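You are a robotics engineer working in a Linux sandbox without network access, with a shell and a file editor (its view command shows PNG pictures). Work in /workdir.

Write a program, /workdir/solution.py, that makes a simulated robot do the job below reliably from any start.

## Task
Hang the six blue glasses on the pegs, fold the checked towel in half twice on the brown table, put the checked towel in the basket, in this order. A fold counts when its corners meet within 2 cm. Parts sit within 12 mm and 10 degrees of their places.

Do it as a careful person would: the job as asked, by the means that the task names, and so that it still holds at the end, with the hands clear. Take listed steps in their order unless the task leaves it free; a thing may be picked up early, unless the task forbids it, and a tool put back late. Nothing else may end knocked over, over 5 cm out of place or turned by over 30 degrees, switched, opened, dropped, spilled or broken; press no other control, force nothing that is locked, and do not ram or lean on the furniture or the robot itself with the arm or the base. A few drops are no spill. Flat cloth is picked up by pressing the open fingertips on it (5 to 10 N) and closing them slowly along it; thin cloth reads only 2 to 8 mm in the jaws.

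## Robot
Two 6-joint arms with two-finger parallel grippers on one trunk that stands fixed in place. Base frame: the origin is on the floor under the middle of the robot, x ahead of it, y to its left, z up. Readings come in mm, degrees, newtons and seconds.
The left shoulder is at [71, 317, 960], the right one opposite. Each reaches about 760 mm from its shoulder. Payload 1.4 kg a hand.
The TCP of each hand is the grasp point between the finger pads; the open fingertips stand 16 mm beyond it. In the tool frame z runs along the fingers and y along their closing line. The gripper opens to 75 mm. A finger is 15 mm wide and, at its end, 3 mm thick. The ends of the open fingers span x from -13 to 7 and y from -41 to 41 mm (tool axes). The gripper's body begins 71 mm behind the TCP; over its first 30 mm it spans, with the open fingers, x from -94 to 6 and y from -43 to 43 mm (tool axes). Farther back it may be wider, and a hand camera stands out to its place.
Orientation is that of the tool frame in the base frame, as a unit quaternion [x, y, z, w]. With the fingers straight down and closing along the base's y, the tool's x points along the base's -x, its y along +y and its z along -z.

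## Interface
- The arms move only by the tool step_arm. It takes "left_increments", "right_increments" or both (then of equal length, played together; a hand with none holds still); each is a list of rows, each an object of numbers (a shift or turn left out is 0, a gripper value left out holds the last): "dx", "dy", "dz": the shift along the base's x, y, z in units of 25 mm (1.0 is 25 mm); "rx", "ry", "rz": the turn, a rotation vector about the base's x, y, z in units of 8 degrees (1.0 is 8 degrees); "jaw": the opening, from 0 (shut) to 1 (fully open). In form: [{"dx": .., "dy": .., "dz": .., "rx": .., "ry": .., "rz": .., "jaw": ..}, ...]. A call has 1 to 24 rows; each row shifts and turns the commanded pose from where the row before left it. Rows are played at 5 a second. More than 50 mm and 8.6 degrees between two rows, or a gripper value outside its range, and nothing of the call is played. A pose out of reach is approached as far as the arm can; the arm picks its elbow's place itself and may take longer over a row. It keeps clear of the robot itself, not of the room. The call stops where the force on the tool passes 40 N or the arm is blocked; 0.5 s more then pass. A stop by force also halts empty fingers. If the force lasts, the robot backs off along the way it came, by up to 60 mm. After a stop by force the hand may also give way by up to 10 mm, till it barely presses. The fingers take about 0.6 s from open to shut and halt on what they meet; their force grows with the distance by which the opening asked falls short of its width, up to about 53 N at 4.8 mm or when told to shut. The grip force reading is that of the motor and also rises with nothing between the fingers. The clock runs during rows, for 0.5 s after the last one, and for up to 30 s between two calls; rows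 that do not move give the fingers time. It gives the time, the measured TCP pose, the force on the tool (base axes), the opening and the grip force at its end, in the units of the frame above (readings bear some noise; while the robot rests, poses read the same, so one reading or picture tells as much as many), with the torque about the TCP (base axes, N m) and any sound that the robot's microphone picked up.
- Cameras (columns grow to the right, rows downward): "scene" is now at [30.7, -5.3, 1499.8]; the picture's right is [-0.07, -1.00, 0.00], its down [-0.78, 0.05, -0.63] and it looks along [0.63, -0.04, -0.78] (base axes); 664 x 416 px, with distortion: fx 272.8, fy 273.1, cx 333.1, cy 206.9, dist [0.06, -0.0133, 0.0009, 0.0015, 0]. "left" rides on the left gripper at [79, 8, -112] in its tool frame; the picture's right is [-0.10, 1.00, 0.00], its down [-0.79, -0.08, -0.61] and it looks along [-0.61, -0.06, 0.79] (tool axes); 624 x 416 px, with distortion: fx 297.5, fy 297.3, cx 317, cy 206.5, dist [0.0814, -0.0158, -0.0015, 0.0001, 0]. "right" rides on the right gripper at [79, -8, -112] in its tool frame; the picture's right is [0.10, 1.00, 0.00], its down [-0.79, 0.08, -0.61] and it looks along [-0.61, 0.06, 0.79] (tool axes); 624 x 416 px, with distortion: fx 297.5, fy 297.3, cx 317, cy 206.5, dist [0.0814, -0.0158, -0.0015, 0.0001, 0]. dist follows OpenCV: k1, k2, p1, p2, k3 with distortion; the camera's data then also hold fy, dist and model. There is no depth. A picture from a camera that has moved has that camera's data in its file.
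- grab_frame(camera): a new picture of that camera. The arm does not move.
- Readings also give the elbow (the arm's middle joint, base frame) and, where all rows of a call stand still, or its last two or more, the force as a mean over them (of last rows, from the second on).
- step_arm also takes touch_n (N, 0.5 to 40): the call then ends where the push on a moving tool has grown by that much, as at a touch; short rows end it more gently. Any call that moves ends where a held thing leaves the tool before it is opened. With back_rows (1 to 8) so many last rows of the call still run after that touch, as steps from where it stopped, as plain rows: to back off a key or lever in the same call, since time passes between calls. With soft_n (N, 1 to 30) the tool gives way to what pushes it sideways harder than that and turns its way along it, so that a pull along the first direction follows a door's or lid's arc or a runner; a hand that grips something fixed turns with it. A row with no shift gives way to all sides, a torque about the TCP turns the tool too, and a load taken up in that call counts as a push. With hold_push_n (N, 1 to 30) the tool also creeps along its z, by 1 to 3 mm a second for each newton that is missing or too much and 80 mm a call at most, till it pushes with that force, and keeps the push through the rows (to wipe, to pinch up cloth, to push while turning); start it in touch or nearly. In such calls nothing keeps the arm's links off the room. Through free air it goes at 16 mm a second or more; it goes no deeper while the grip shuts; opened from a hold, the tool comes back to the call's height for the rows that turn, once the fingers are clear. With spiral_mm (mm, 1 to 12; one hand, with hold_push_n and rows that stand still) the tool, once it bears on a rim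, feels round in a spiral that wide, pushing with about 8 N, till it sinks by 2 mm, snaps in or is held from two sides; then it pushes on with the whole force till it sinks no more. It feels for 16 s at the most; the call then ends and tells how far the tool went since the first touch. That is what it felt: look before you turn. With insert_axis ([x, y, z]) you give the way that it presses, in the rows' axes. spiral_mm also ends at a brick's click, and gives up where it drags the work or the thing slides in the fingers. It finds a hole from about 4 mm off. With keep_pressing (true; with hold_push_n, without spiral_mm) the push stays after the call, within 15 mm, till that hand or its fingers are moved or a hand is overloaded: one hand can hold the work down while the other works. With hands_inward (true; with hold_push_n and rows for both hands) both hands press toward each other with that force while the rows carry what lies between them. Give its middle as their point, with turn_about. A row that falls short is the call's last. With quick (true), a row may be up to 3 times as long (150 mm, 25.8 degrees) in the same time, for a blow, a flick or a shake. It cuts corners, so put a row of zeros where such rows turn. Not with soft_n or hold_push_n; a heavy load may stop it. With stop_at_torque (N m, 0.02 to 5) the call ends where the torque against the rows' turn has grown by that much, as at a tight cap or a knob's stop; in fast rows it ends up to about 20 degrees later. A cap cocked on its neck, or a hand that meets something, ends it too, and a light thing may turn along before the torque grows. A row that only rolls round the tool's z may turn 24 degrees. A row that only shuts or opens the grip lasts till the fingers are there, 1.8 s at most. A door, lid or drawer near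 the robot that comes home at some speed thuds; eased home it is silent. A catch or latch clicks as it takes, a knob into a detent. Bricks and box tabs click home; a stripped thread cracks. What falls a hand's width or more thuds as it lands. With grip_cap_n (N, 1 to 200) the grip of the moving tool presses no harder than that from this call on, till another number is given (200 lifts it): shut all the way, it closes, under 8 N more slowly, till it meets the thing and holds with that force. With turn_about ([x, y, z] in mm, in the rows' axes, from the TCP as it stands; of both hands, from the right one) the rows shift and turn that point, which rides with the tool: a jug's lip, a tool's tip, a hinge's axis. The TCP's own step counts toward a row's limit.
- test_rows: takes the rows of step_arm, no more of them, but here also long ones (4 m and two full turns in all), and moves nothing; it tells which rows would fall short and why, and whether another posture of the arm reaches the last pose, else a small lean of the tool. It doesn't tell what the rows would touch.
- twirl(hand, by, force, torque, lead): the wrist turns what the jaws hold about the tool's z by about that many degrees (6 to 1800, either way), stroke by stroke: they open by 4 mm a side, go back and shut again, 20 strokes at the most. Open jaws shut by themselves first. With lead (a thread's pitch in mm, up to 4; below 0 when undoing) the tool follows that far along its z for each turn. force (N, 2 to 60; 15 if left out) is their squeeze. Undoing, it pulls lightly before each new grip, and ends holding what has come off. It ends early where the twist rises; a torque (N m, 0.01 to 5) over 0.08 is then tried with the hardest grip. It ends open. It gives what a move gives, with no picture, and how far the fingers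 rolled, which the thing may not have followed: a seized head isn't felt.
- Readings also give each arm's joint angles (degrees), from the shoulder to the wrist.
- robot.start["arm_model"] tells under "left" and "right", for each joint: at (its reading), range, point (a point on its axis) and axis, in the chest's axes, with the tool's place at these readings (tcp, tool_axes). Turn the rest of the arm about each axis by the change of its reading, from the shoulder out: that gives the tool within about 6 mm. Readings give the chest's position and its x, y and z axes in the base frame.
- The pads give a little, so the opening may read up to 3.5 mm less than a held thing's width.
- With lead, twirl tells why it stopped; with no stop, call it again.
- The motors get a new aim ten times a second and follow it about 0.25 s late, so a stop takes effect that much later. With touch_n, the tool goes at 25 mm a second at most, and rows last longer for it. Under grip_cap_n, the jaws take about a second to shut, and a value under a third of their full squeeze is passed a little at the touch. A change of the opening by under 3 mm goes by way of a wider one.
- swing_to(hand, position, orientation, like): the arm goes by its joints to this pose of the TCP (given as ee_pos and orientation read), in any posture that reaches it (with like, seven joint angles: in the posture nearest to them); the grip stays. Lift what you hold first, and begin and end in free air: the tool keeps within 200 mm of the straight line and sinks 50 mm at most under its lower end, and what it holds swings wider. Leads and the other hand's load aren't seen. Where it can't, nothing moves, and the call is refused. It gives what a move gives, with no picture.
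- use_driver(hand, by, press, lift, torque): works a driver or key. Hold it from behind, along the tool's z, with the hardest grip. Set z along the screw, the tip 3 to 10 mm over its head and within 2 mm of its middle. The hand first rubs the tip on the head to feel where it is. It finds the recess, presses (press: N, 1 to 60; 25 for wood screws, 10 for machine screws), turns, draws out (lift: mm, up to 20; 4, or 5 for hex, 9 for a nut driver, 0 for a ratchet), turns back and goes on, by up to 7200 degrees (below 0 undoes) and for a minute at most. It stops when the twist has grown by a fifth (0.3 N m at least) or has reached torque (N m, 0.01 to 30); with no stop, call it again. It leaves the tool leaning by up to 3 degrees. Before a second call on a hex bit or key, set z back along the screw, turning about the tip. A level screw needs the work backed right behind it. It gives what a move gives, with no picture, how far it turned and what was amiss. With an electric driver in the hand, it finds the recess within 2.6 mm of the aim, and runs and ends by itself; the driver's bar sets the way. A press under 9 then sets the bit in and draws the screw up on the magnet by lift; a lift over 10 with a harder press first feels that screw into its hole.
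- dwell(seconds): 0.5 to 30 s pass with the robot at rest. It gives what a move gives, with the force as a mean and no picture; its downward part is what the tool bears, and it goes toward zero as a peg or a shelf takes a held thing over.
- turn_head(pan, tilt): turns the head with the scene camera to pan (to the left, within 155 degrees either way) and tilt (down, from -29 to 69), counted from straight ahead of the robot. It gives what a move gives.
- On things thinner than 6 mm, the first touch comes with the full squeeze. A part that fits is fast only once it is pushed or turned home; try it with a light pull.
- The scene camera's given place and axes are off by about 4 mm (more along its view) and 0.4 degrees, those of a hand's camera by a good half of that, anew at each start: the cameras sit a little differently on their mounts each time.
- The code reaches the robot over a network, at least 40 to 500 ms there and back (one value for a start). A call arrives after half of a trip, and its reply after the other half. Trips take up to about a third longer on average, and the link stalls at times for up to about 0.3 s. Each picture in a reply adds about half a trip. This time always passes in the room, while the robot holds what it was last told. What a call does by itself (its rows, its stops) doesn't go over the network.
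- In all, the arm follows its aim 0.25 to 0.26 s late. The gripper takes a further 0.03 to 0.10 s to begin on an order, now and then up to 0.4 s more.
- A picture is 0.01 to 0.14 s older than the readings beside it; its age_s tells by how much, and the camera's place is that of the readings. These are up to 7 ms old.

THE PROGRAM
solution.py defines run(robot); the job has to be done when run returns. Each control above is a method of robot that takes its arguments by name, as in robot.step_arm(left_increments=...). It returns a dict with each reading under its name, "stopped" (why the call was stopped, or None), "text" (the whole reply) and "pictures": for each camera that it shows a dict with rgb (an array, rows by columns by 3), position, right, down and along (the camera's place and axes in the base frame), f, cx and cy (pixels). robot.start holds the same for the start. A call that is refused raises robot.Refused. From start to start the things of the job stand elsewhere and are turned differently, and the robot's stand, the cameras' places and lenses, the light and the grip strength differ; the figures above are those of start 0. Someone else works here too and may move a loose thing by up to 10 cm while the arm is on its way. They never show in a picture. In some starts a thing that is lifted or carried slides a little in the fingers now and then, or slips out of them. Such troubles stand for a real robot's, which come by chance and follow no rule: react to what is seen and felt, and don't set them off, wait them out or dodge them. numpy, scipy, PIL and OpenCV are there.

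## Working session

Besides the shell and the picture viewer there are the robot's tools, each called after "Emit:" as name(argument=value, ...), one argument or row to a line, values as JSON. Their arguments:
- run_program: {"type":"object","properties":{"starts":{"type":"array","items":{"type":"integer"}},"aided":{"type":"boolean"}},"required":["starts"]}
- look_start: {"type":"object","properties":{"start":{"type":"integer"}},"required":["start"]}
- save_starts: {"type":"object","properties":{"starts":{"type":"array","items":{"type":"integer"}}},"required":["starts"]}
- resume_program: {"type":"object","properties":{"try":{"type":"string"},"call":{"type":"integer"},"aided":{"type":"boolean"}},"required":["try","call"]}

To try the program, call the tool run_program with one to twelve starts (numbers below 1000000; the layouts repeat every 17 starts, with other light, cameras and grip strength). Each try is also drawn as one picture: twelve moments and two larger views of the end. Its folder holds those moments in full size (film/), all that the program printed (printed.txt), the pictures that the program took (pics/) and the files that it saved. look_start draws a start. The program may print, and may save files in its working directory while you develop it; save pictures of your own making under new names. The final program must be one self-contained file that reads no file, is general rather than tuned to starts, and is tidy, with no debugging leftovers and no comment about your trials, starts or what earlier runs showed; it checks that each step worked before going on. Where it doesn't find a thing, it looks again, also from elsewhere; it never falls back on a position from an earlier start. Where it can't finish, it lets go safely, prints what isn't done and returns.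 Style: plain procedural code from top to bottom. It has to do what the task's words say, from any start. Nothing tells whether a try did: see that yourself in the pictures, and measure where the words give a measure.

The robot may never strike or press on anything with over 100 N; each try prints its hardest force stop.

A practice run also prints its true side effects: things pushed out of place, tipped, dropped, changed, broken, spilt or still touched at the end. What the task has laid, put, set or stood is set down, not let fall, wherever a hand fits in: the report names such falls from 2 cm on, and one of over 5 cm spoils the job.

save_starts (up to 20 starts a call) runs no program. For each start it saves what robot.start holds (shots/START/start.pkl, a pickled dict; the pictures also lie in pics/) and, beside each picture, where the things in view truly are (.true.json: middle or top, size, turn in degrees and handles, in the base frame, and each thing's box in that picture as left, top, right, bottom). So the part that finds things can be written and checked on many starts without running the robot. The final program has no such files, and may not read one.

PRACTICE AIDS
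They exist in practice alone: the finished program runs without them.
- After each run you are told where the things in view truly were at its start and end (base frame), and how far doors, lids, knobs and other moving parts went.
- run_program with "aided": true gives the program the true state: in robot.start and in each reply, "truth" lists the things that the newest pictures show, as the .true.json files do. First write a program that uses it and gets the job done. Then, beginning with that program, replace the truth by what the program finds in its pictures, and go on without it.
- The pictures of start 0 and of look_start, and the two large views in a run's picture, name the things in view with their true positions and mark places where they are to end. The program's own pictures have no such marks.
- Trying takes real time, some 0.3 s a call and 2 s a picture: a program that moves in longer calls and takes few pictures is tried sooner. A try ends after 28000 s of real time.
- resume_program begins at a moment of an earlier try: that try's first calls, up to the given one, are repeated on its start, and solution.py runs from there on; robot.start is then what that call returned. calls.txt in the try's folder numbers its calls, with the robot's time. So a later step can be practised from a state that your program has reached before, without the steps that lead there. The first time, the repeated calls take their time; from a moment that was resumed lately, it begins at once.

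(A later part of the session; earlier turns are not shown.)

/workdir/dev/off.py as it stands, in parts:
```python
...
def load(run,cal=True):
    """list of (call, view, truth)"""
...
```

```bash
cd /workdir/dev; cat parts/z_dbg.py; cat e7.py
```

```text
# ---- development only
import time, pickle
np.set_printoptions(precision=1, suppress=True, linewidth=200)
DBG=SimpleNamespace(log=[],t0=time.time(),calls=0,file=None,truth={},echo=False,pics=0)
def dbg(*a):
    s=' '.join(str(np.round(x,2) if isinstance(x,float) else x) for x in a)
    if DBG.echo: print(s)
    if DBG.file: DBG.file.write(s+'\n'); DBG.file.flush()
def dbg_call(targets):
    r=bot.now
    extra=[l[:150] for l in r['text'].split('\n') if 'reach' in l or 'sound' in l or 'heard' in l or 'thud' in l or 'clear' in l]
    s=f"   [{DBG.calls}] t={r['clock']} real={time.time()-DBG.t0:.0f} {r['stopped'] or ''} {' '.join(extra)}"
    for h in targets:
        p,R=where(h); a=bot.arm[h]
        s+=f" {h[0]}:{p} off{p-a.aim[0]} rot{turn_between(a.aim[1],R)} held{a.sent+DROOP-joints(h)} F{r[h+'_contact_force']} w{r[h+'_width']}/{r[h+'_finger_force']}"
    dbg(s)
def truth(name): return DBG.truth.get(name)
def dbg_save(name,img): cv2.imwrite(f'dbg_{DBG.calls:03d}_{name}.png',img)
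class Proxy:
    def __init__(s,r):
        s.r=r; s.start=r.start; s.Refused=r.Refused; s.keep('start',{},r.start)
    def keep(s,name,kw,r):
        gl=[t for t in r.get('truth') or [] if t['name']=='blue glass']
        for t in r.get('truth') or []: DBG.truth[t['name']]=t
        if gl: DBG.truth['glasses']=gl
        rec={k:v for k,v in r.items() if k not in('pictures','text')}
        rec['pictures']={c:dict(p,rgb=cv2.imencode('.png',p['rgb'])[1]) for c,p in (r.get('pictures') or {}).items()}
        cal={h:(a.errors.copy(),a.side.copy(),a.sent.copy(),a.goal.copy()) for h,a in bot.arm.items()} if hasattr(bot,'arm') else None
        DBG.log.append(dict(call=DBG.calls,name=name,kw=kw,r=rec,cal=cal,head=getattr(bot,'head_error',None)))
    def __getattr__(s,name):
        def f(**kw):
            r=getattr(s.r,name)(**kw); DBG.calls+=1; s.keep(name,kw,r)
            if name=='grab_frame':
                t=[t for t in r.get('truth') or [] if t['name']=='checked towel']
                dbg(f"   [{DBG.calls}] look {kw['camera']}",*([np.array(t[0]['own_corners']).astype(int).tolist(),t[0]['lies_open'],t[0]['top_z']] if t else []))
            return r
        return f
def dbg_mark(name,**extra):
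    keep={k:v for k,v in vars(bot).items() if k not in('robot','views','first_scene')}
    pickle.dump((DBG.calls,keep,DBG.truth,extra),open(f'mark_{name}.pkl','wb')); dbg('MARK',name,'call',DBG.calls)
def dbg_resume(robot,run,name):
    DBG.calls,keep,DBG.truth,extra=pickle.load(open(f'/workdir/runs/{run}/mark_{name}.pkl','rb'))
    vars(bot).update(keep); bot.robot=robot; return extra
_run=run
def run(robot):
    DBG.file=open('log.txt','w'); DBG.t0=time.time()
    try: _run(Proxy(robot))
    except Exception as e:
        import traceback; dbg('CRASH',traceback.format_exc()); print('CRASH',repr(e)[:100])
    finally:
        dbg('END real',time.time()-DBG.t0); pickle.dump(DBG.log,open('log.pkl','wb'))

# ---- fold experiments
def pick(*options): return options[bot.dice.integers(len(options))]
def score(label):
    t=truth('checked towel')
    if t:
        c=np.array(t['own_corners']); d=lambda i,j:(c[i]-c[j]).astype(int).tolist()
        dbg('SCORE',label,'03',d(0,3),'12',d(1,2),'01',d(0,1),'32',d(3,2),'max',max(dist(a,b) for a in c for b in c),'open',t['lies_open'],'top',t['top_z'])
def hem_axes(corners):
    along=unit(corners['left']-corners['right']); return along,np.array([along[1],-along[0]])
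SIDES=dict(zip(HANDS,(1,-1)))
DEPTH=9.0
def fold_corners(corners):
    opening,inset=pick((45,4),(38,-3)); press=pick(0,4)
    dbg('VARIANT fold1 corners',opening,inset,'press',press)
    def spots(corners,inside):
        along,out=hem_axes(corners)
        return {h:corners[h]-SIDES[h]*along*inside+out*DEPTH for h in HANDS}
    along,out=hem_axes(corners); middle=inset+1.5+opening/2
    axes={h:level_axes(h,p,along,opening) for h,p in spots(corners,middle).items()}
    seen=hover_over({h:finger_pose(p,TABLE,axes[h]) for h,p in spots(corners,middle).items()},opening)
    close={h:corner_near(seen[h],corners[h],out-SIDES[h]*along) for h in HANDS}
    dbg('close',close,corners)
    corners={h:corners[h] if close[h] is None else close[h] for h in HANDS}
    along,out=hem_axes(corners)
    if len(pinch({h:finger_pose(p,TABLE,axes[h]) for h,p in spots(corners,middle).items()},{h:-SIDES[h]*along*opening/2 for h in HANDS}))<2: raise Miss('pinch')
    span=dist(*corners.values())-2*middle-opening-3
    move_through(abreast(40,140,span),abreast(10,SHORT+25,span),abreast(-RUN_UP,SHORT+15,span),step=25)
    move_through(abreast(60,180,span),abreast(205,110,span),step=20,rest=2)
    towel=towel_map(look('scene'),on_site(50),260,1.5); look('left')
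    below={h:corner_near(towel,on_site(5,SIDES[h]*LONG/2),bot.site.out-SIDES[h]*bot.site.left,60) for h in HANDS}
    dbg('below',below,'expected',on_site(5,180),on_site(5,-180))
    if any(c is None for c in below.values()):
        t=np.array(truth('checked towel')['own_corners']); t=t[np.argsort(t[:,2])[:2],:2]; t=t[np.argsort(-t[:,1])]; below=dict(zip(HANDS,t)); dbg('USING TRUTH')
    along,out=hem_axes(below); centre=(below['left']+below['right'])/2
    def over(ahead,height):
        return {h:leaned(h,*finger_pose(centre+SIDES[h]*along*(span+3)/2+out*(DEPTH+ahead),TABLE+height,tool(heading(out),0))) for h in HANDS}
    move_through(over(130,118),over(65,78),over(25,40),step=16,rest=2)
    look('left'); look('right')
    move_through(over(0,14),step=8,rest=2); settle(HANDS,within=3.5,tries=1)
    move_through(over(0,2 if press else 6),step=6,rest=1); look('left'); look('right')
    slide_jaws({h:SIDES[h]*along*opening/2 for h in HANDS},opening,press)
    look('left'); look('right'); withdraw(HANDS); look('left'); look('right')
def fold_middles(corners):
    opening=pick(45,58); dbg('VARIANT fold1 middles',opening)
    along,out=hem_axes(corners)
    spots={h:corners[h]+out*SHORT/2-SIDES[h]*along*(DEPTH+3) for h in HANDS}
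    axes={h:level_axes(h,spots[h],out,opening) for h in HANDS}
    seen=hover_over({h:finger_pose(spots[h],TABLE,axes[h]) for h in HANDS},opening,200)
    for h in HANDS:
        a=corner_near(seen[h],corners[h],out-SIDES[h]*along); b=corner_near(seen[h],corners[h]+out*SHORT,-out-SIDES[h]*along)
        dbg('close',h,a,b,corners[h],None if a is None or b is None else dist(a,b))
        if a is not None: spots[h]+=a-corners[h]
    if len(pinch({h:finger_pose(spots[h],TABLE,axes[h]) for h in HANDS}))<2: raise Miss('pinch')
    span=dist(*spots.values())-4
    def over(ahead,height):
        return {h:leaned(h,at(on_site(ahead,SIDES[h]*span/2),TABLE+height),turn([0,0,bot.site.yaw-heading(out)])@axes[h]) for h in HANDS}
    move_through(lifted(aims(HANDS),60),over(60,150),over(-RUN_UP,140),step=20,rest=1); look('scene')
    move_through(over(0,90),over(70,35),over(112,10),step=14,rest=2); look('left'); look('right')
    let_go(HANDS,36); look('left'); look('right')
def stack_corners(towel):
    f=frame_of(towel); dbg('strip',f.long,f.short,f.filled,heading(f.across))
    out={}
    for h in HANDS:
        g=f.middle+(SIDES[h]*f.along*f.long-f.across*f.short)/2; c=corner_near(towel,g,f.across-SIDES[h]*f.along,25)
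        out[h]=g if c is None else c; dbg('stack',h,g,c)
    return out
def tilt_of(R): return np.degrees(np.arccos(min(1,-R[2,2])))
def best_hand(points,closing,opening):
    ways=[]
    for h in HANDS:
        try: axes=[level_axes(h,p,closing,opening) for p in points]; ways.append((max(map(tilt_of,axes)),h,axes))
        except Miss: pass
    if not ways: raise Miss('no hand')
    return min(ways,key=lambda w:w[0])[1:]
def fold_end(ends):
    depth=pick(32,58); opening=40; dbg('VARIANT fold2 end depth',depth)
    along,out=hem_axes(ends); middle=opening/2-2
    h,(R0,R1)=best_hand([ends['left']-along*middle+out*depth,ends['right']+along*(middle+5)+out*depth],along,opening)
    seen=hover_over({h:finger_pose(ends['left']-along*middle+out*depth,TABLE,R0)},opening)[h]
    c=corner_near(seen,ends['left'],out-along); dbg('close',c,ends['left']); c=ends['left'] if c is None else c
    if not pinch({h:finger_pose(c-along*middle+out*depth,TABLE,R0)},{h:-along*opening/2}): raise Miss('pinch')
    a=bot.arm[h].aim[0][:2]; b=ends['right']+along*(middle+opening/2)+out*depth
    def over(share,height): return leaned(h,*finger_pose(a+(b-a)*share,TABLE+height,blend((a,R0),(a,R1),share)[1]))
    go(h,over(.15,70),over(.35,125),over(.5,140),step=16,rest=2)
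    c=corner_near(towel_map(look('scene'),ends['right'],120,1.5),ends['right'],out+along,45); look(h); dbg('target',c,ends['right'])
    if c is not None: b=b+c-ends['right']
    go(h,over(.7,120),over(.9,70),over(1,35),step=16,rest=1); look(h)
    go(h,over(1,10),step=8,rest=2); look(h)
    slide_jaws({h:-along*28},56,0); look(h); withdraw([h]); look(h)
def fold_centre(ends,across):
    along,out=hem_axes(ends); hem=(ends['left']+ends['right'])/2
    opening,depth,closing,press=(70,33,out,7) if across else (58,pick(12,40),along,10)
    dbg('VARIANT fold2 centre','across' if across else 'along',depth)
    spot=hem+out*depth
    h,(R,_,R1)=best_hand([spot,spot+along*110,spot-along*105],closing,opening)
    seen=hover_over({h:finger_pose(spot,TABLE,R)},opening,240)[h]
    c=[corner_near(seen,ends[k],out-SIDES[k]*along) for k in HANDS]; dbg('close',c,ends)
    if all(x is not None for x in c): spot+=(c[0]+c[1])/2-hem
    if not pinch({h:finger_pose(spot,TABLE,R)},{h:out*opening/2} if across else None,press): raise Miss('pinch')
    p=bot.arm[h].aim[0][:2]+out*15
    def over(left,height,R=R1): return leaned(h,at(p+along*left,TABLE+height),R)
    go(h,over(0,110,R),over(30,200,R),over(140,195,R),step=20,rest=1); look('scene')
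    go(h,over(40,130),over(-50,50),over(-110,12),step=14,rest=2); look(h)
    if across: slide_jaws({h:-out*opening/2},opening,0); withdraw([h])
    else: let_go([h],40)
    look(h)
def into_basket(towel,spine):
    """spine: +1 if the thick fold is on the left"""
    f=frame_of(towel); h='right'; how=pick('spine','corners') if spine<0 else 'corners'; dbg('VARIANT basket',how,f.long,f.short,f.filled)
    along,out=(f.along,f.across) if abs(f.along[1])>0.7 else (f.across*np.sign(f.across[1]),f.along*np.sign(f.along[0]))
    half=np.abs((f.corners-f.middle)@np.c_[along,out]).max(0)
    if how=='spine': point,inward,opening=f.middle+spine*along*half[0]-out*8,-spine*along,56
    else: point,inward,opening=f.middle-spine*along*half[0]-out*half[1],unit(out+spine*along),56
    ways=pinch_ways(h,point,inward,opening)
    if not ways: raise Miss('no way')
    R=level_axes(h,point+inward*22,inward,opening) if how=='spine' else ways[0][1]
    seen=hover_over({h:finger_pose(point+inward*22,TABLE,R)},opening)[h]
    middle,tip=pinch_middle(seen,point,inward,unit(R[:2,1]),opening,-7)
    if how=='spine': middle=point+inward*((tip-point)@inward+opening/2-7)
    if not pinch({h:finger_pose(middle,TABLE,R)}): raise Miss('pinch')
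    length=165 if how=='spine' else 195
    yaw=-90+wrap(bot.basket[2],90); way=toward(yaw); R1=tool(yaw+90,0)
    end=bot.basket[:2]+way*(72 if how=='spine' else 85)
    def over(back,height): return leaned(h,at(end-way*back,TABLE+height),R1)
    p=bot.arm[h].aim[0]
    go(h,leaned(h,at(p[:2]+inward*50,TABLE+120),R),leaned(h,at(p[:2]+inward*70,TABLE+length+40),R),over(260,length+45),step=20,rest=1); look('scene')
    go(h,over(170,length+5),over(80,90),over(0,18),step=14,rest=2); look(h)
    let_go([h],30); look(h)
def probe():
    out=[]
    for y,z in ((300,870),(300,960),(300,1050),(220,900),(220,1030),(120,1030)):
        a=bot.arm['left']; P=[forward('left',a.sent)[:2]]+[(np.array([x,y,z],float),tool(0,0)) for x in range(290,195,-10)]
        rows=[dict(zip(("dx","dy","dz","rx","ry","rz"),np.r_[(p1-R1@TIP-p0+R0@TIP)/25,turn_between(R0,R1)/8].tolist())) for (p0,R0),(p1,R1) in zip(P,P[1:])]
        try: dbg('PROBE',y,z,bot.robot.test_rows(left_increments=rows)['text'][:500].replace('\n',' '))
        except Exception as e: dbg('PROBE',repr(e)[:200])
def run(robot):
    connect(robot); bot.spy=False; bot.dice=np.random.default_rng(int(robot.start['pictures']['scene']['f']*10))
    survey(); park(); probe()
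    try: hang_glasses(); print('glasses done')
    except Trouble as t: print(t)
    dbg_mark('glasses')
    for trial in range(2):
        try:
            bot.spy=False; corners=spread_towel(8); score('open'); dbg_mark(f'open{trial}'); bot.spy=True
            pick(fold_corners,fold_middles)(corners)
            towel=see_towel(); score('fold1'); ends=stack_corners(towel)
            how=pick('end','end','along','along','across')
            fold_end(ends) if how=='end' else fold_centre(ends,how=='across')
            towel=see_towel(); score('fold2')
            into_basket(towel,1 if how=='end' else -1); see_towel(); score('basket'); return
        except Miss as m: dbg('MISS',m); recover()
        except Trouble as t: print(t); return
```

View /workdir/start0/pics/000_scene.png

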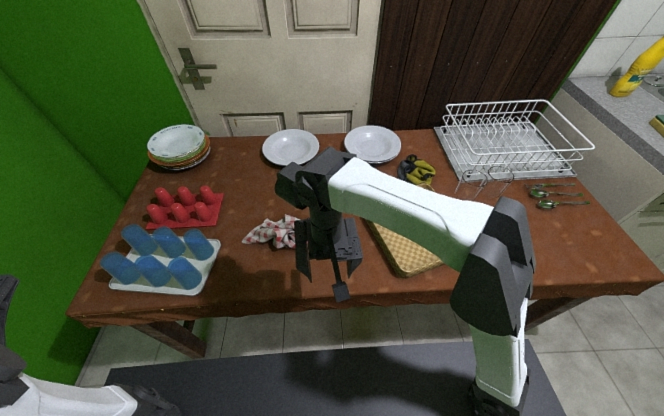

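```bash
cd /workdir/dev; cat parts/p3_glass.py; cat simbot.py; cat t_e7.py; cat t_hem.py; cat t_hem2.py; cat show5.py; cat off.py
```

```text
# ---------------------------------------------------------------- seeing the glasses and the stand

GLASS = ((28.4, 0.0), (25.45, 47.5), (22.5, 95.0))      # radius at each height, rim down
PEG = ((21.7, 0.0), (15.0, 64.0), (11.0, 69.0))
PLATE = TABLE + 6
RING = np.array([at(toward(angle), 0) for angle in range(0, 360, 15)])


def solid(foot, profile, axes=np.eye(3)):
    return foot + np.vstack([RING * radius + UP * height for radius, height in profile]) @ axes.T


def on_stand(stand, points):
    """Points given in the axes of the stand (x, y, turn), in the base frame."""
    return at(stand, PLATE) + np.array(points, float) @ turn([0, 0, stand[2]]).T


def pegs(stand):
    return on_stand(stand, list(itertools.product((-36.25, 36.25), (-72, 0, 72), [0])))


def stand_solids(stand):
    plate = on_stand(stand, list(itertools.product((-69.5, 69.5), np.linspace(-110, 110, 4), (-6, 0))))
    return [plate] + [solid(peg, PEG) for peg in pegs(stand)]


def paint(view, solids):
    """The pixels that these convex solids cover."""
    mask = np.zeros(view["u"].shape, np.uint8)
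    for points in solids:
        X = (points - view["place"]) @ view["axes"].T
        points = points[np.hypot(X[:, 0], X[:, 1]) < 1.8 * X[:, 2]]
        if len(points) > 5:
            hull = cv2.convexHull(project(view, points).astype(np.float32))[:, 0]
            out = hull - hull.mean(0)
            hull -= 0.5 * out / (np.linalg.norm(out, axis=1)[:, None] + 1e-6)
            cv2.fillConvexPoly(mask, np.round(hull * 16).astype(np.int32), 1, shift=4)
    return mask


def evidence(view):
    """For each pixel, from -1 to 1, whether it shows a blue glass and whether the red stand."""
    u, v, free = view["u"], view["v"], ~robot_mask(view)
    blue = np.clip((v - u - 0.12) / 0.2, -1, 1)
    blue = np.where(view["light"][..., 2] > 0.25, blue, np.minimum(blue, -0.3))
    red = np.clip(np.minimum(u - 0.55, u + v - 0.28) / 0.12, -1, 1)
    return (blue * free).astype(np.float32), (red * (free & ~grown(blue > 0, 2))).astype(np.float32)


def fit(view, layer, solids_of, guess, spread):
    """The values near guess whose solids best cover the layer, and their share of agreement."""
    guess, spread = np.array(guess, float), np.array(spread, float)
    size = np.sqrt(paint(view, solids_of(guess)).sum() + 100.0)

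    def cost(x):
        mask = paint(view, solids_of(guess + x * spread))
        return 0.3 * x @ x - cv2.mean(layer, mask)[0] * cv2.countNonZero(mask) / size

    x = np.zeros(len(guess))
    for step in (0.8, -0.3):
        simplex = x + np.vstack([0 * x, step * np.eye(len(x))])
        x = minimize(cost, x, method="Nelder-Mead",
                     options=dict(initial_simplex=simplex, xatol=0.03, fatol=0.05, maxfev=120)).x
    under = layer[paint(view, solids_of(guess + x * spread)) > 0]
    return guess + x * spread, float(under.sum() / (np.abs(under).sum() + 0.15 * len(under) + 20))


def fit_glass(view, blue, guess, others, spread=10):
    """Foot of the glass near guess, and how well it agrees with the picture."""
    layer = np.where(paint(view, [solid(foot, GLASS) for foot in others]) > 0, np.minimum(blue, 0), blue)
    xy, share = fit(view, layer, lambda xy: [solid(at(xy, guess[2]), GLASS)], guess[:2], (spread, spread))
    return at(xy, guess[2]), share


def find_stand(view, red):
    grid = plan_grid((550, 300), 400, 4.0)
    cover = cv2.blur(from_above(view, red, grid, PLATE), (55, 35))
    xy = grid[np.unravel_index(cover.argmax(), cover.shape)]
    guesses = [np.r_[xy, angle] for angle in (0, 60, -60)] + bot.stands[-1:]
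    fits = [fit(view, red, stand_solids, guess, (25, 25, 15)) for guess in guesses]
    return max(fits, key=lambda found: red[paint(view, stand_solids(found[0])) > 0].sum())


def find_glasses(view, blue, known):
    """Feet of all glasses that stand in view, beginning with the known ones."""
    grid, glasses = plan_grid((550, 250), 450, 3.0), list(known)
    while len(glasses) < 6:
        layer = np.where(paint(view, [solid(foot, GLASS) for foot in glasses]) > 0, np.minimum(blue, 0), blue)
        score = sum(cv2.filter2D(from_above(view, layer, grid, TABLE + 4 + height), -1,
                                 disc(radius / 3) / disc(radius / 3).sum()) for radius, height in GLASS)
        for foot in glasses:
            score[np.linalg.norm(grid - foot[:2], axis=2) < 45] = -1
        if score.max() < 0.5:
            break
        glasses.append(at(grid[np.unravel_index(score.argmax(), score.shape)], TABLE + 4))
        for i in 2 * list(range(len(glasses) - 1, len(known) - 1, -1)):
            if dist(glasses[i], glasses[-1]) < 140:
                glasses[i] = fit_glass(view, blue, glasses[i], glasses[:i] + glasses[i + 1:], 20)[0]
    return glasses


def glass_scene(view):
    """The loose glasses and the numbers of the pegs that bear one."""
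    blue, red = evidence(view)
    stand, share = find_stand(view, red)
    if share < 0.3:
        raise Miss("the stand is not to be seen")
    if not bot.stands or np.abs(stand - bot.stands[-1]).max() > 5:
        bot.stands.append(stand)
        bot.stand = None
    places = pegs(stand)
    taken = []
    for i, peg in enumerate(places):
        tops = project(view, solid(peg, ((16, 95), (8, 95), (12, 60)))).round().astype(int)
        under = blue[np.clip(tops[:, 1], 0, len(blue) - 1), np.clip(tops[:, 0], 0, blue.shape[1] - 1)]
        if (under > 0).mean() > 0.85:
            taken.append(i)
    loose = find_glasses(view, blue, places[taken])[len(taken):]
    dbg("scene: stand", stand, share, "taken", taken, "loose", np.array(loose).tolist() and np.array(loose)[:, :2].round().tolist())  #DBG
    return loose, taken


# ---------------------------------------------------------------- hanging the glasses

HOLD = np.array([-8.0, 0.0, -26.0])     # from the fingertips to where a glass's axis is gripped
GRIP_HEIGHT = 77.0                      # above the rim
CARRY = 868.0                           # height of a carried rim: above all other glasses
JAW_AT_TRAY, JAW_AT_STAND = 69.0, 61.0


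def glass_pose(foot, R):
    return foot + UP * GRIP_HEIGHT - R @ HOLD, R


def hand_gap(pose, opening, posts):
    """The gap between a hand and upright posts (x, y, radius, top)."""
    balls = [(x, side * (opening + thick) / 2, z, thick / 2) for side in (-1, 1) for x in (-14, -2)
             for z, thick in ((0, 3), (-15, 8), (-30, 14), (-50, 23))]
    balls += [(x, y, -100, 16) for x in (-85, -45, -10) for y in (-45, 0, 45)]
    balls = np.array(balls + [(40, 0, -150, 22), (*CAMERA, 26), (0, 0, -150, 45)], float)
    centres, posts = pose[0] + balls[:, :3] @ pose[1].T, np.array(list(posts) + [(0, 0, 2000, TABLE - 20)])
    beside = np.linalg.norm(centres[:, None, :2] - posts[:, :2], axis=2) - posts[:, 2]
    above = centres[:, 2:] - posts[:, 3]
    gaps = np.where((beside > 0) & (above > 0), np.hypot(beside, above), np.maximum(beside, above))
    return (gaps - balls[:, 3:]).min()


def best_axes(foot, tilt, opening, posts):
    """The roomiest way to hold a glass at foot with this tilt: its merit and the tool's axes."""
    ways = []
    for yaw in (0, -10, 10, -20, 20, -32, 32, -45, 45, -60, 60):
        R = tool(bearing("left", foot) + yaw, tilt)
        ways.append((min(hand_gap(glass_pose(foot, R), opening, posts), 16) - abs(yaw) / 12, R))
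    for merit, R in sorted(ways, key=lambda way: -way[0]):
        if all(reaches("left", glass_pose(at(foot, z), R)) for z in (CARRY, foot[2])):
            return merit, R
    return -100.0, None


def plan_carry(loose, taken):
    """Which glass goes on which peg next, and the tool's axes at either end."""
    places, plans = pegs(bot.stand), []
    outer = np.sign(bearing("left", bot.stand))
    peg = max(set(range(6)) - set(taken), key=lambda i: 4 * places[i][0] + outer * places[i][1])

    def posts(glass):
        return ([(*foot[:2], 25, foot[2] + 95) for foot in loose + list(places[taken]) if foot is not glass]
                + [(*places[i][:2], 17, PLATE + 69) for i in range(6) if i != peg])

    tilts = [tilt for tilt in range(5, 66, 5) if best_axes(places[peg], tilt, JAW_AT_STAND, [])[1] is not None]
    for tilt, glass in itertools.product(tilts[:5], loose):
        room, pick = best_axes(glass, tilt, JAW_AT_TRAY, posts(glass))
        more_room, put = best_axes(places[peg], tilt, JAW_AT_STAND, posts(glass))
        if pick is not None and put is not None:
            merit = min(room, more_room) + (room + more_room) / 4 - abs(tilt - 10) / 5 - glass[0] / 30 + outer * glass[1] / 60
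            plans.append((merit, glass, peg, pick, put))
            if merit >= max(plan[0] for plan in plans): best = (room, more_room, tilt, peg, glass)  #DBG
    if not plans:
        raise Trouble("a glass or its peg is out of reach")
    dbg("plan", *best)  #DBG
    return max(plans, key=lambda plan: plan[0])[1:]


def measure_stand():
    """The stand's place as the left hand's own camera sees it."""
    seen, found = bot.stands[-1], []
    azimuth = bearing("left", seen)
    for back, height, tilt in ((135, 905, 28), (75, 895, 38)):
        go("left", leaned("left", at(seen[:2] - back * toward(azimuth), height), tool(azimuth, tilt)),
           jaw=FULL_JAW, step=44, rest=2)
        view = look("left")
        x, share = fit(view, evidence(view)[1], lambda x: [points + UP * x[3] for points in stand_solids(x)],
                       np.r_[seen, 0], (8, 8, 1.5, 3))
        dbg("stand", x - np.r_[seen, 0], share)  #DBG
        found += [x[:3]] if share > 0.3 else []
    if not found:
        raise Miss("the stand is not where it was")
    return np.mean(found, axis=0)


def pick_glass(glass, R, others):
    """Look at the glass from close by, grip it and lift it. Gives the place it stood at."""
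    outward = at(toward(heading(R[:, 1]) - 90), 0)
    go("left", leaned("left", at(glass, 915) - 25 * outward, tool(heading(outward), 12)),
       jaw=JAW_AT_TRAY, step=44, rest=2)
    view = look("left")
    blue = evidence(view)[0]
    others = [fit_glass(view, blue, foot, [glass] + others[:i] + others[i + 1:], 5)[0]
              if dist(foot, glass) < 140 else foot for i, foot in enumerate(others)]
    foot, share = fit_glass(view, blue, glass, others)
    dbg("glass", glass, foot - glass, share)  #DBG
    if share < 0.6 or dist(foot, glass) > 18:
        raise Miss("the glass is not where it was")
    pose = glass_pose(foot, R)
    go("left", raised(pose, 70), raised(pose, 45), step=25)
    go("left", pose, step=14, rest=2)
    if lag("left")[2] > 10:
        raise Miss("the fingers met something beside the glass")
    settle(["left"], within=7, tries=1)
    set_jaws({"left": 0}, rows=5)
    if not 43 < width("left") < 58:
        raise Miss("the glass is not in the fingers")
    tip, axes = where("left")
    bot.held = (foot - tip) @ axes
    go("left", raised(pose, 25), step=10)
    go("left", raised(pose, CARRY - foot[2] + 4), step=25)
    return foot


def see_held_glass(view, blue, R, others):
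    """Where the held glass's foot is, in the tool frame; the glass stood upright at the axes R."""
    tip, axes = where("left")
    seen_through = [(0.98 * radius, height) for radius, height in GLASS]

    def placed(x):
        upright, pitch, across = axes @ R.T, turn(axes[:, 1] * x[3]), axes[:, 1]
        shift = np.cross(across, upright[:, 2]) * x[0] + across * x[1] + upright[:, 2] * x[2]
        return tip + axes @ HOLD + pitch @ axes @ (bot.held - HOLD) + shift, pitch @ upright

    layer = np.where(paint(view, [solid(foot, GLASS) for foot in others]) > 0, np.minimum(blue, 0), blue)
    x, share = fit(view, layer, lambda x: [solid(placed(x)[0], seen_through, placed(x)[1])],
                   np.zeros(4), (4, 2, 5, 4))
    dbg("held", x, share)  #DBG
    return (placed(x)[0] - tip) @ axes


def lower_glass(place, R):
    """Set the held glass down at a place and leave it. Tells whether it got all the way down."""
    def pose(height):
        return at(place, height) - R @ bot.held, R

    go("left", pose(CARRY), pose(PLATE + 86), step=18, rest=2)
    settle(["left"], within=6, tries=1)
    for height in (PLATE + 45, place[2] - 3):
        go("left", pose(height), step=12, rest=2)
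        if lag("left")[2] > 14:
            go("left", pose(CARRY), step=18)
            return False
    set_jaws({"left": JAW_AT_STAND}, rows=4)
    go("left", pose(place[2] + 30), step=12)
    go("left", pose(place[2] + 85), step=25)
    return True


def put_glass(peg, R, others):
    """Check the grip and the stand from close by, and let the held glass down over a peg."""
    outward, place = at(toward(heading(R[:, 1]) - 90), 0), pegs(bot.stand)[peg]
    go("left", (at(place, CARRY + 4) - 50 * outward - R @ bot.held, R), step=28, rest=2)
    view = look("left")
    blue, red = evidence(view)
    bot.held = see_held_glass(view, blue, R, others)
    under = red[paint(view, stand_solids(bot.stand)) > 0]
    dbg("stand agrees", under.sum() / (np.abs(under).sum() + 1500))  #DBG
    return under.sum() > -0.25 * (np.abs(under).sum() + 1500) and lower_glass(place, R)


def hang_one_glass():
    """Hang the next glass. Tells whether all of them hang already."""
    park(["left"])
    loose, taken = glass_scene(look("scene"))
    if len(taken) == 6:
        return True
    if not loose:
        raise Miss("a glass is missing")
    if bot.stand is None:
        bot.stand = measure_stand()
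    if bot.tray_seen is None:
        bot.tray_seen = np.mean(loose, axis=0)[:2]
    glass, peg, pick, put = plan_carry(loose, taken)
    others = [foot for foot in loose if foot is not glass] + list(pegs(bot.stand)[taken])
    foot = pick_glass(glass, pick, others)
    if not put_glass(peg, put, others):
        dbg("PUT BACK")  #DBG
        bot.stand = None
        lower_glass(foot, pick)
    return False


def hang_glasses():
    bot.stands, bot.tray, bot.tray_seen = [], None, None
    for _ in range(16):
        try:
            if hang_one_glass():
                return
        except Miss as miss:
            dbg("MISS", miss)  #DBG
            set_jaws({"left": JAW_AT_TRAY})
    raise Trouble("not all glasses hang on their pegs")
"""a kinematic stand-in for the robot: catches exceptions and unreachable poses offline"""
from off import *
import off
class Kin:
    Refused=RuntimeError
    def __init__(s,pics): s.pics=pics; s.w={h:75. for h in HANDS}; s.t=0; s.grip=3.
    def step_arm(s,**kw):
        r=dict(bot.now,stopped=None,text='')
        for h in HANDS:
            rows=kw.get(h+'_increments')
            if rows is None: continue
            for row in rows:
                assert np.linalg.norm([row[k] for k in('dx','dy','dz')])*25<=50 and np.linalg.norm([row[k] for k in('rx','ry','rz')])*8<=8.6,row
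                if 'jaw' in row: assert 0<=row['jaw']<=1; s.w[h]=max(row['jaw']*75,s.grip)
            a=bot.arm[h]; q=np.zeros(7); q[a.used]=a.sent+DROOP-FRICTION*a.side; r[h+'_joint angles']=q; r[h+'_width']=s.w[h]; n=len(rows)
        s.t+=0.2*n+0.5; r['clock']=round(s.t,1)
        c=clearance({h:bot.arm[h].aim for h in HANDS})
        if c<5: print('CLEARANCE',c,[bot.arm[h].aim[0] for h in HANDS])
        return r
    def grab_frame(s,camera): return dict(pictures={camera:s.pics[camera]})
import build,sys
_src=build.source; build.source=lambda *a,**k:_src('e7.py')
exec(open('simbot.py').read().replace('from off import *','exec(open("off.py").read())'))
dbg_call=lambda t:None
real_map=towel_map
def poly_map(poly,centre,half,cell):
    g=plan_grid(centre,half,cell); m=np.zeros(g.shape[:2],np.uint8); cv2.fillPoly(m,[(((np.array(poly)-g[0,0])/cell)[:,::-1]).round().astype(np.int32)],1)
    return SimpleNamespace(grid=g,cell=cell,mask=m>0,unknown=np.zeros(m.shape,bool))
def rect(a0,a1,b0,b1): return [on_site(a0,b0),on_site(a1,b0),on_site(a1,b1),on_site(a0,b1)]
_dbg=dbg
def dbg(*a):
    if a[0] in('SHORT','site','pair','VARIANT') or str(a[0]).startswith('VAR'): print(*[np.round(x,1) if isinstance(x,float) else x for x in a])
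for s in map(int,sys.argv[1:]):
    V=load(f'009_start{s}'); c=pickle.load(open(f'/workdir/runs/009_start{s}/mark_glasses.pkl','rb'))
    sc=[v for v in V if v['name']=='scene' and v['call']<=c[0]]; v=sc[-1]
    bot.stands=[]; loose,_=glass_scene(sc[1]); bot.tray_seen=np.mean(loose,0)[:2]; bot.stands=c[1]['stands']; bot.tray=None; print('==',s); choose_site(v)
    bot.dice=np.random.default_rng(1); bot.spy=False; bot.robot=Kin({}); _look=look; look=lambda c:v
    def home():
        for h in HANDS:
            a=bot.arm[h]; a.goal=inverse(h,ready_pose(h))[0]; a.sent=read_joints(a.goal,0,a.errors); a.aim=ready_pose(h); a.unsure=False
    def attempt(name,poly,f):
        global towel_map
        towel_map=real_map if poly is None else (lambda view,c,h,cell,z=0:poly_map(poly,c,h,cell))
        home(); t=time.time(); t1=bot.robot.t
        try: f(towel_map(v,on_site(150),345,1.5)); park(); print(' ',name,'cpu %.1f robot %.0f'%(time.time()-t,bot.robot.t-t1))
        except Miss as m: print(' ',name,'MISS',m)
    attempt('crumple',None,lambda t:spread_once(t,False))
    attempt('one',None,lambda t:spread_once(t,True))
    attempt('lengthwise',rect(-10,345,-132,132),lambda t:spread_once(t,False))
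    attempt('corners',rect(0,265,-180,180),lambda t:fold_corners(near_corners(t)))
    attempt('middles',rect(0,265,-180,180),lambda t:fold_middles(near_corners(t)))
    attempt('end',rect(0,130,-180,180),lambda t:fold_end(stack_corners(t)))
    attempt('along',rect(0,130,-180,180),lambda t:fold_centre(stack_corners(t),False))
    attempt('across',rect(0,130,-180,180),lambda t:fold_centre(stack_corners(t),True))
    attempt('b1',rect(0,130,-180,0),lambda t:into_basket(t,1))
    attempt('b2',rect(15,145,-125,50),lambda t:into_basket(t,-1))
    look=_look; towel_map=real_map
from off import *
import re,sys
def scenes(run):
    txt=open(f'/workdir/runs/{run}/log.txt').read()
    first=int(re.search(r'MARK glasses call (\d+)',txt).group(1))
    keep=pickle.load(open(f'/workdir/runs/{run}/mark_glasses.pkl','rb'))[1]
    V=[v for v in load(run) if v['name']=='scene' and v['call']>first]
    for k in ('stands','tray_seen'): setattr(bot,k,keep[k])
    bot.tray=None; e=DBG.echo; DBG.echo=False; choose_site(V[0]); DBG.echo=e
    return V
if __name__=='__main__':
    D=[]
    for s in (51,52,54,55,56,59,60,61,62,63,66,67):
        for v in scenes(f'010_start{s}'):
            t=towel_map(v,on_site(150),345,1.5)
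            D.append(dict(s=s,call=v['call'],mask=t.mask,unknown=t.unknown,g0=t.grid[0,0],u=t.dye.astype(np.float16),im=from_above(v,bgr(v),t.grid,752).astype(np.uint8),truth=v['truth'].get('checked towel')))
    pickle.dump(D,open('hem.pkl','wb')); print(len(D))
from off import *
import sys
D=pickle.load(open('hem.pkl','rb'))
def mk(d):
    n=len(d['mask']); st=np.arange(n)*1.5
    return SimpleNamespace(grid=np.dstack(np.meshgrid(d['g0'][0]+st,d['g0'][1]+st,indexing='ij')),cell=1.5,mask=d['mask'],unknown=d['unknown'],dye=d['u'].astype(np.float32))
if __name__=='__main__':
  ims=[];labs=[]
  for d in D[int(sys.argv[1])::int(sys.argv[2])][:36]:
    t=mk(d); line,seen=outline(t)
    im=cv2.resize(d['im'],None,fx=1.5,fy=1.5); H=hems(t)
    for h in H:
        for p in h.line: cv2.circle(im,tuple((p-t.grid[0,0])[::-1].astype(int).tolist()),3,[(0,255,255),(255,255,0),(255,0,255)][h.kind],-1)
        for p,c in zip(h.line[[0,-1]],h.cornered):
            if c: cv2.circle(im,tuple((p-t.grid[0,0])[::-1].astype(int).tolist()),8,(0,255,0),2)
    for c in d['truth']['own_corners']: cv2.circle(im,tuple((np.array(c[:2])-t.grid[0,0])[::-1].astype(int).tolist()),4,(255,0,0),-1)
    c=(line.max(0)+line.min(0))/2-t.grid[0,0]; c=np.clip(c.astype(int),215,len(im)-215)
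    im=im[c[0]-215:c[0]+215,c[1]-215:c[1]+215][::-1,::-1].copy()
    ims.append(im); labs.append(f"{d['s']} "+' '.join(f"{len(h.line)}/{h.clearness*10:.0f}" for h in H))
  mont(ims,'m1.png',6,0.6,labs)
import sys
from off import *
# show5.py cols run ... : the scene pictures from which the towel was judged, seen from above
ims=[];labs=[]
cols=int(sys.argv[1])
for run in sys.argv[2:]:
    lo,hi=0,9999
    if ':' in run: run,c=run.split(':'); lo,hi=map(int,c.split('-'))
    import re
    txt=open(f'/workdir/runs/{run}/log.txt').read()
    m=re.search(r'MARK glasses call (\d+)',txt); first=int(m.group(1)) if m else 0
    site=re.search(r'site \S+ \[\s*(\S+)\s+(\S+?)\s*\]',txt); cx,cy=float(site.group(1))+130,float(site.group(2))
    for v in load(run):
        if v['name']=='scene' and v['call']>first and lo<=v['call']<=hi:
            g=plan_grid((cx,cy),240,1.25); im=from_above(v,bgr(v),g,752).astype(np.uint8)[::-1,::-1].copy()
            t=v['truth'].get('checked towel')
            if t:
                for i,c in enumerate(t['own_corners']):
                    p=project(v,np.array(c)); q=on_level(v['place'],v['axes'],sight_lines(v,[p]),752)[0]
                    p=(len(g)-1-(q[:2]-g[0,0])/1.25)[::-1].astype(int); cv2.circle(im,tuple(p.tolist()),3,(255,255,0)); cv2.putText(im,str(i),tuple((p+4).tolist()),0,.45,(255,255,0))
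            ims.append(im); labs.append(f"{run[9:]} {v['call']} {t['lies_open'] if t else ''} z{t['top_z'] if t else ''}")
mont(ims,'m1.png',cols,min(1,1560/385/cols),labs)
"""offline: load the current code and the logs"""
import build,sys,pickle,glob,os
from mont import mont
exec(compile(build.source(),'sol','exec'))
DBG.echo=True
class Fake:
    def __init__(s,start): s.start=start
    def grab_frame(s,camera): return dict(pictures={camera:s.pic})
def fake_look(now,cam,pic):
    bot.now=now; bot.robot.pic=pic; return look(cam)
def load(run,cal=True):
    """list of (call, view, truth)"""
    L=pickle.load(open(f'/workdir/runs/{run}/log.pkl','rb'))
    st=L[0]['r']
    if 'arm_model' not in st: st=pickle.load(open('/workdir/shots/3/start.pkl','rb'))
    connect(Fake(st)); now=st; out=[]
    for e in L:
        if 'clock' in e['r']: now=e['r']
        if e['name']=='grab_frame':
            if e['cal']:
                for h in HANDS: bot.arm[h].errors,bot.arm[h].side=e['cal'][h][:2]
                bot.head_error=e['head']
            for cam,p in e['r']['pictures'].items():
                v=fake_look(now,cam,dict(p,rgb=cv2.imdecode(p['rgb'],1))); v['call']=e['call']; v['truth']={t['name']:t for t in e['r'].get('truth') or []}; v['all']=e['r'].get('truth') or []; v['now']=now
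                out.append(v)
    return out
def bgr(v): return cv2.cvtColor(v['rgb'],cv2.COLOR_RGB2BGR).copy()
```

```bash
cd /workdir/dev; python3 show5.py 7 010_start51 010_start52 010_start55 010_start60 >/dev/null; grep -o '"name": "checked towel".*' /workdir/shots/3/*.true.json /workdir/shots/3/pics/*.true.json 2>/dev/null | head -3; python3 - <<'E'
import json,glob
for f in glob.glob('/workdir/shots/3/**/*.true.json',recursive=True)[:1]:
    d=json.load(open(f))
    L=d if isinstance(d,list) else d.get('things',d)
    for t in L:
        if 'towel' in str(t.get('name')) or 'basket' in str(t.get('name')): print(t)
E
```

```text
/workdir/shots/3/pics/000_left.true.json:"name": "checked towel", "centre": [521.0, 118.0, 774.0], "corners": [[592.0, 180.0, 760.0], [509.0, 256.0, 751.0], [468.0, 64.0, 783.0], [525.0, 23.0, 763.0]], "top_z": 824.0, "own_corners": [[510.0, 139.0, 751.0], [525.0, 23.0, 763.0], [530.0, 114.0, 813.0], [509.0, 256.0, 751.0]], "lies_open": 0.21, "box": [53, 280, 115, 333]}, {"name": "brown table", "top": [695.0, -144.0, 750.0], "size": [1643.0, 741.0], "yaw": -90.0}, {"name": "towel basket", "top": [538.0, -289.0, 754.0], "size": [252.0, 272.0], "yaw": -66.0}, {"name": "draining tray", "centre": [451.0, 430.0, 755.0], "size": [260.0, 180.0, 10.0], "yaw": -86.0, "tilt": 0, "foot_top_z": [750.0, 760.0], "box": [242, 205, 370, 301]}, {"name": "basket", "centre": [538.0, -289.0, 775.0], "size": [260.0, 280.0, 50.0], "yaw": -66.0, "tilt": 0, "foot_top_z": [750.0, 800.0], "box": [-17, 312, 22, 367]}]}
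/workdir/shots/3/pics/000_right.true.json:"name": "checked towel", "centre": [521.0, 118.0, 774.0], "corners": [[592.0, 180.0, 760.0], [509.0, 256.0, 751.0], [468.0, 64.0, 783.0], [525.0, 23.0, 763.0]], "top_z": 824.0, "own_corners": [[510.0, 139.0, 751.0], [525.0, 23.0, 763.0], [530.0, 114.0, 813.0], [509.0, 256.0, 751.0]], "lies_open": 0.21, "box": [320, 218, 393, 284]}, {"name": "brown table", "top": [695.0, -144.0, 750.0], "size": [1643.0, 741.0], "yaw": -90.0}, {"name": "towel basket", "top": [538.0, -289.0, 754.0], "size": [252.0, 272.0], "yaw": -66.0}, {"name": "draining tray", "centre": [451.0, 430.0, 755.0], "size": [260.0, 180.0, 10.0], "yaw": -86.0, "tilt": 0, "foot_top_z": [750.0, 760.0], "box": [489, 182, 649, 281]}, {"name": "basket", "centre": [538.0, -289.0, 775.0], "size": [260.0, 280.0, 50.0], "yaw": -66.0, "tilt": 0, "foot_top_z": [750.0, 800.0], "box": [-15, 113, 195, 312]}]}
/workdir/shots/3/pics/000_scene.true.json:"name": "checked towel", "centre": [521.0, 118.0, 774.0], "corners": [[592.0, 180.0, 760.0], [509.0, 256.0, 751.0], [468.0, 64.0, 783.0], [525.0, 23.0, 763.0]], "top_z": 824.0, "own_corners": [[510.0, 139.0, 751.0], [525.0, 23.0, 763.0], [530.0, 114.0, 813.0], [509.0, 256.0, 751.0]], "lies_open": 0.21, "box": [283, 213, 351, 255]}, {"name": "brown table", "top": [695.0, -144.0, 750.0], "size": [1643.0, 741.0], "yaw": -90.0}, {"name": "towel basket", "top": [538.0, -289.0, 754.0], "size": [252.0, 272.0], "yaw": -66.0}, {"name": "draining tray", "centre": [451.0, 430.0, 755.0], "size": [260.0, 180.0, 10.0], "yaw": -86.0, "tilt": 0, "foot_top_z": [750.0, 760.0], "box": [160, 212, 269, 274]}, {"name": "basket", "centre": [538.0, -289.0, 775.0], "size": [260.0, 280.0, 50.0], "yaw": -66.0, "tilt": 0, "foot_top_z": [750.0, 800.0], "box": [415, 202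, 520, 317]}]}
{'name': 'checked towel', 'centre': [521.0, 118.0, 774.0], 'corners': [[592.0, 180.0, 760.0], [509.0, 256.0, 751.0], [468.0, 64.0, 783.0], [525.0, 23.0, 763.0]], 'top_z': 824.0, 'own_corners': [[510.0, 139.0, 751.0], [525.0, 23.0, 763.0], [530.0, 114.0, 813.0], [509.0, 256.0, 751.0]], 'lies_open': 0.21, 'box': [283, 213, 351, 255]}
{'name': 'towel basket', 'top': [538.0, -289.0, 754.0], 'size': [252.0, 272.0], 'yaw': -66.0}
{'name': 'basket', 'centre': [538.0, -289.0, 775.0], 'size': [260.0, 280.0, 50.0], 'yaw': -66.0, 'tilt': 0, 'foot_top_z': [750.0, 800.0], 'box': [415, 202, 520, 317]}
```

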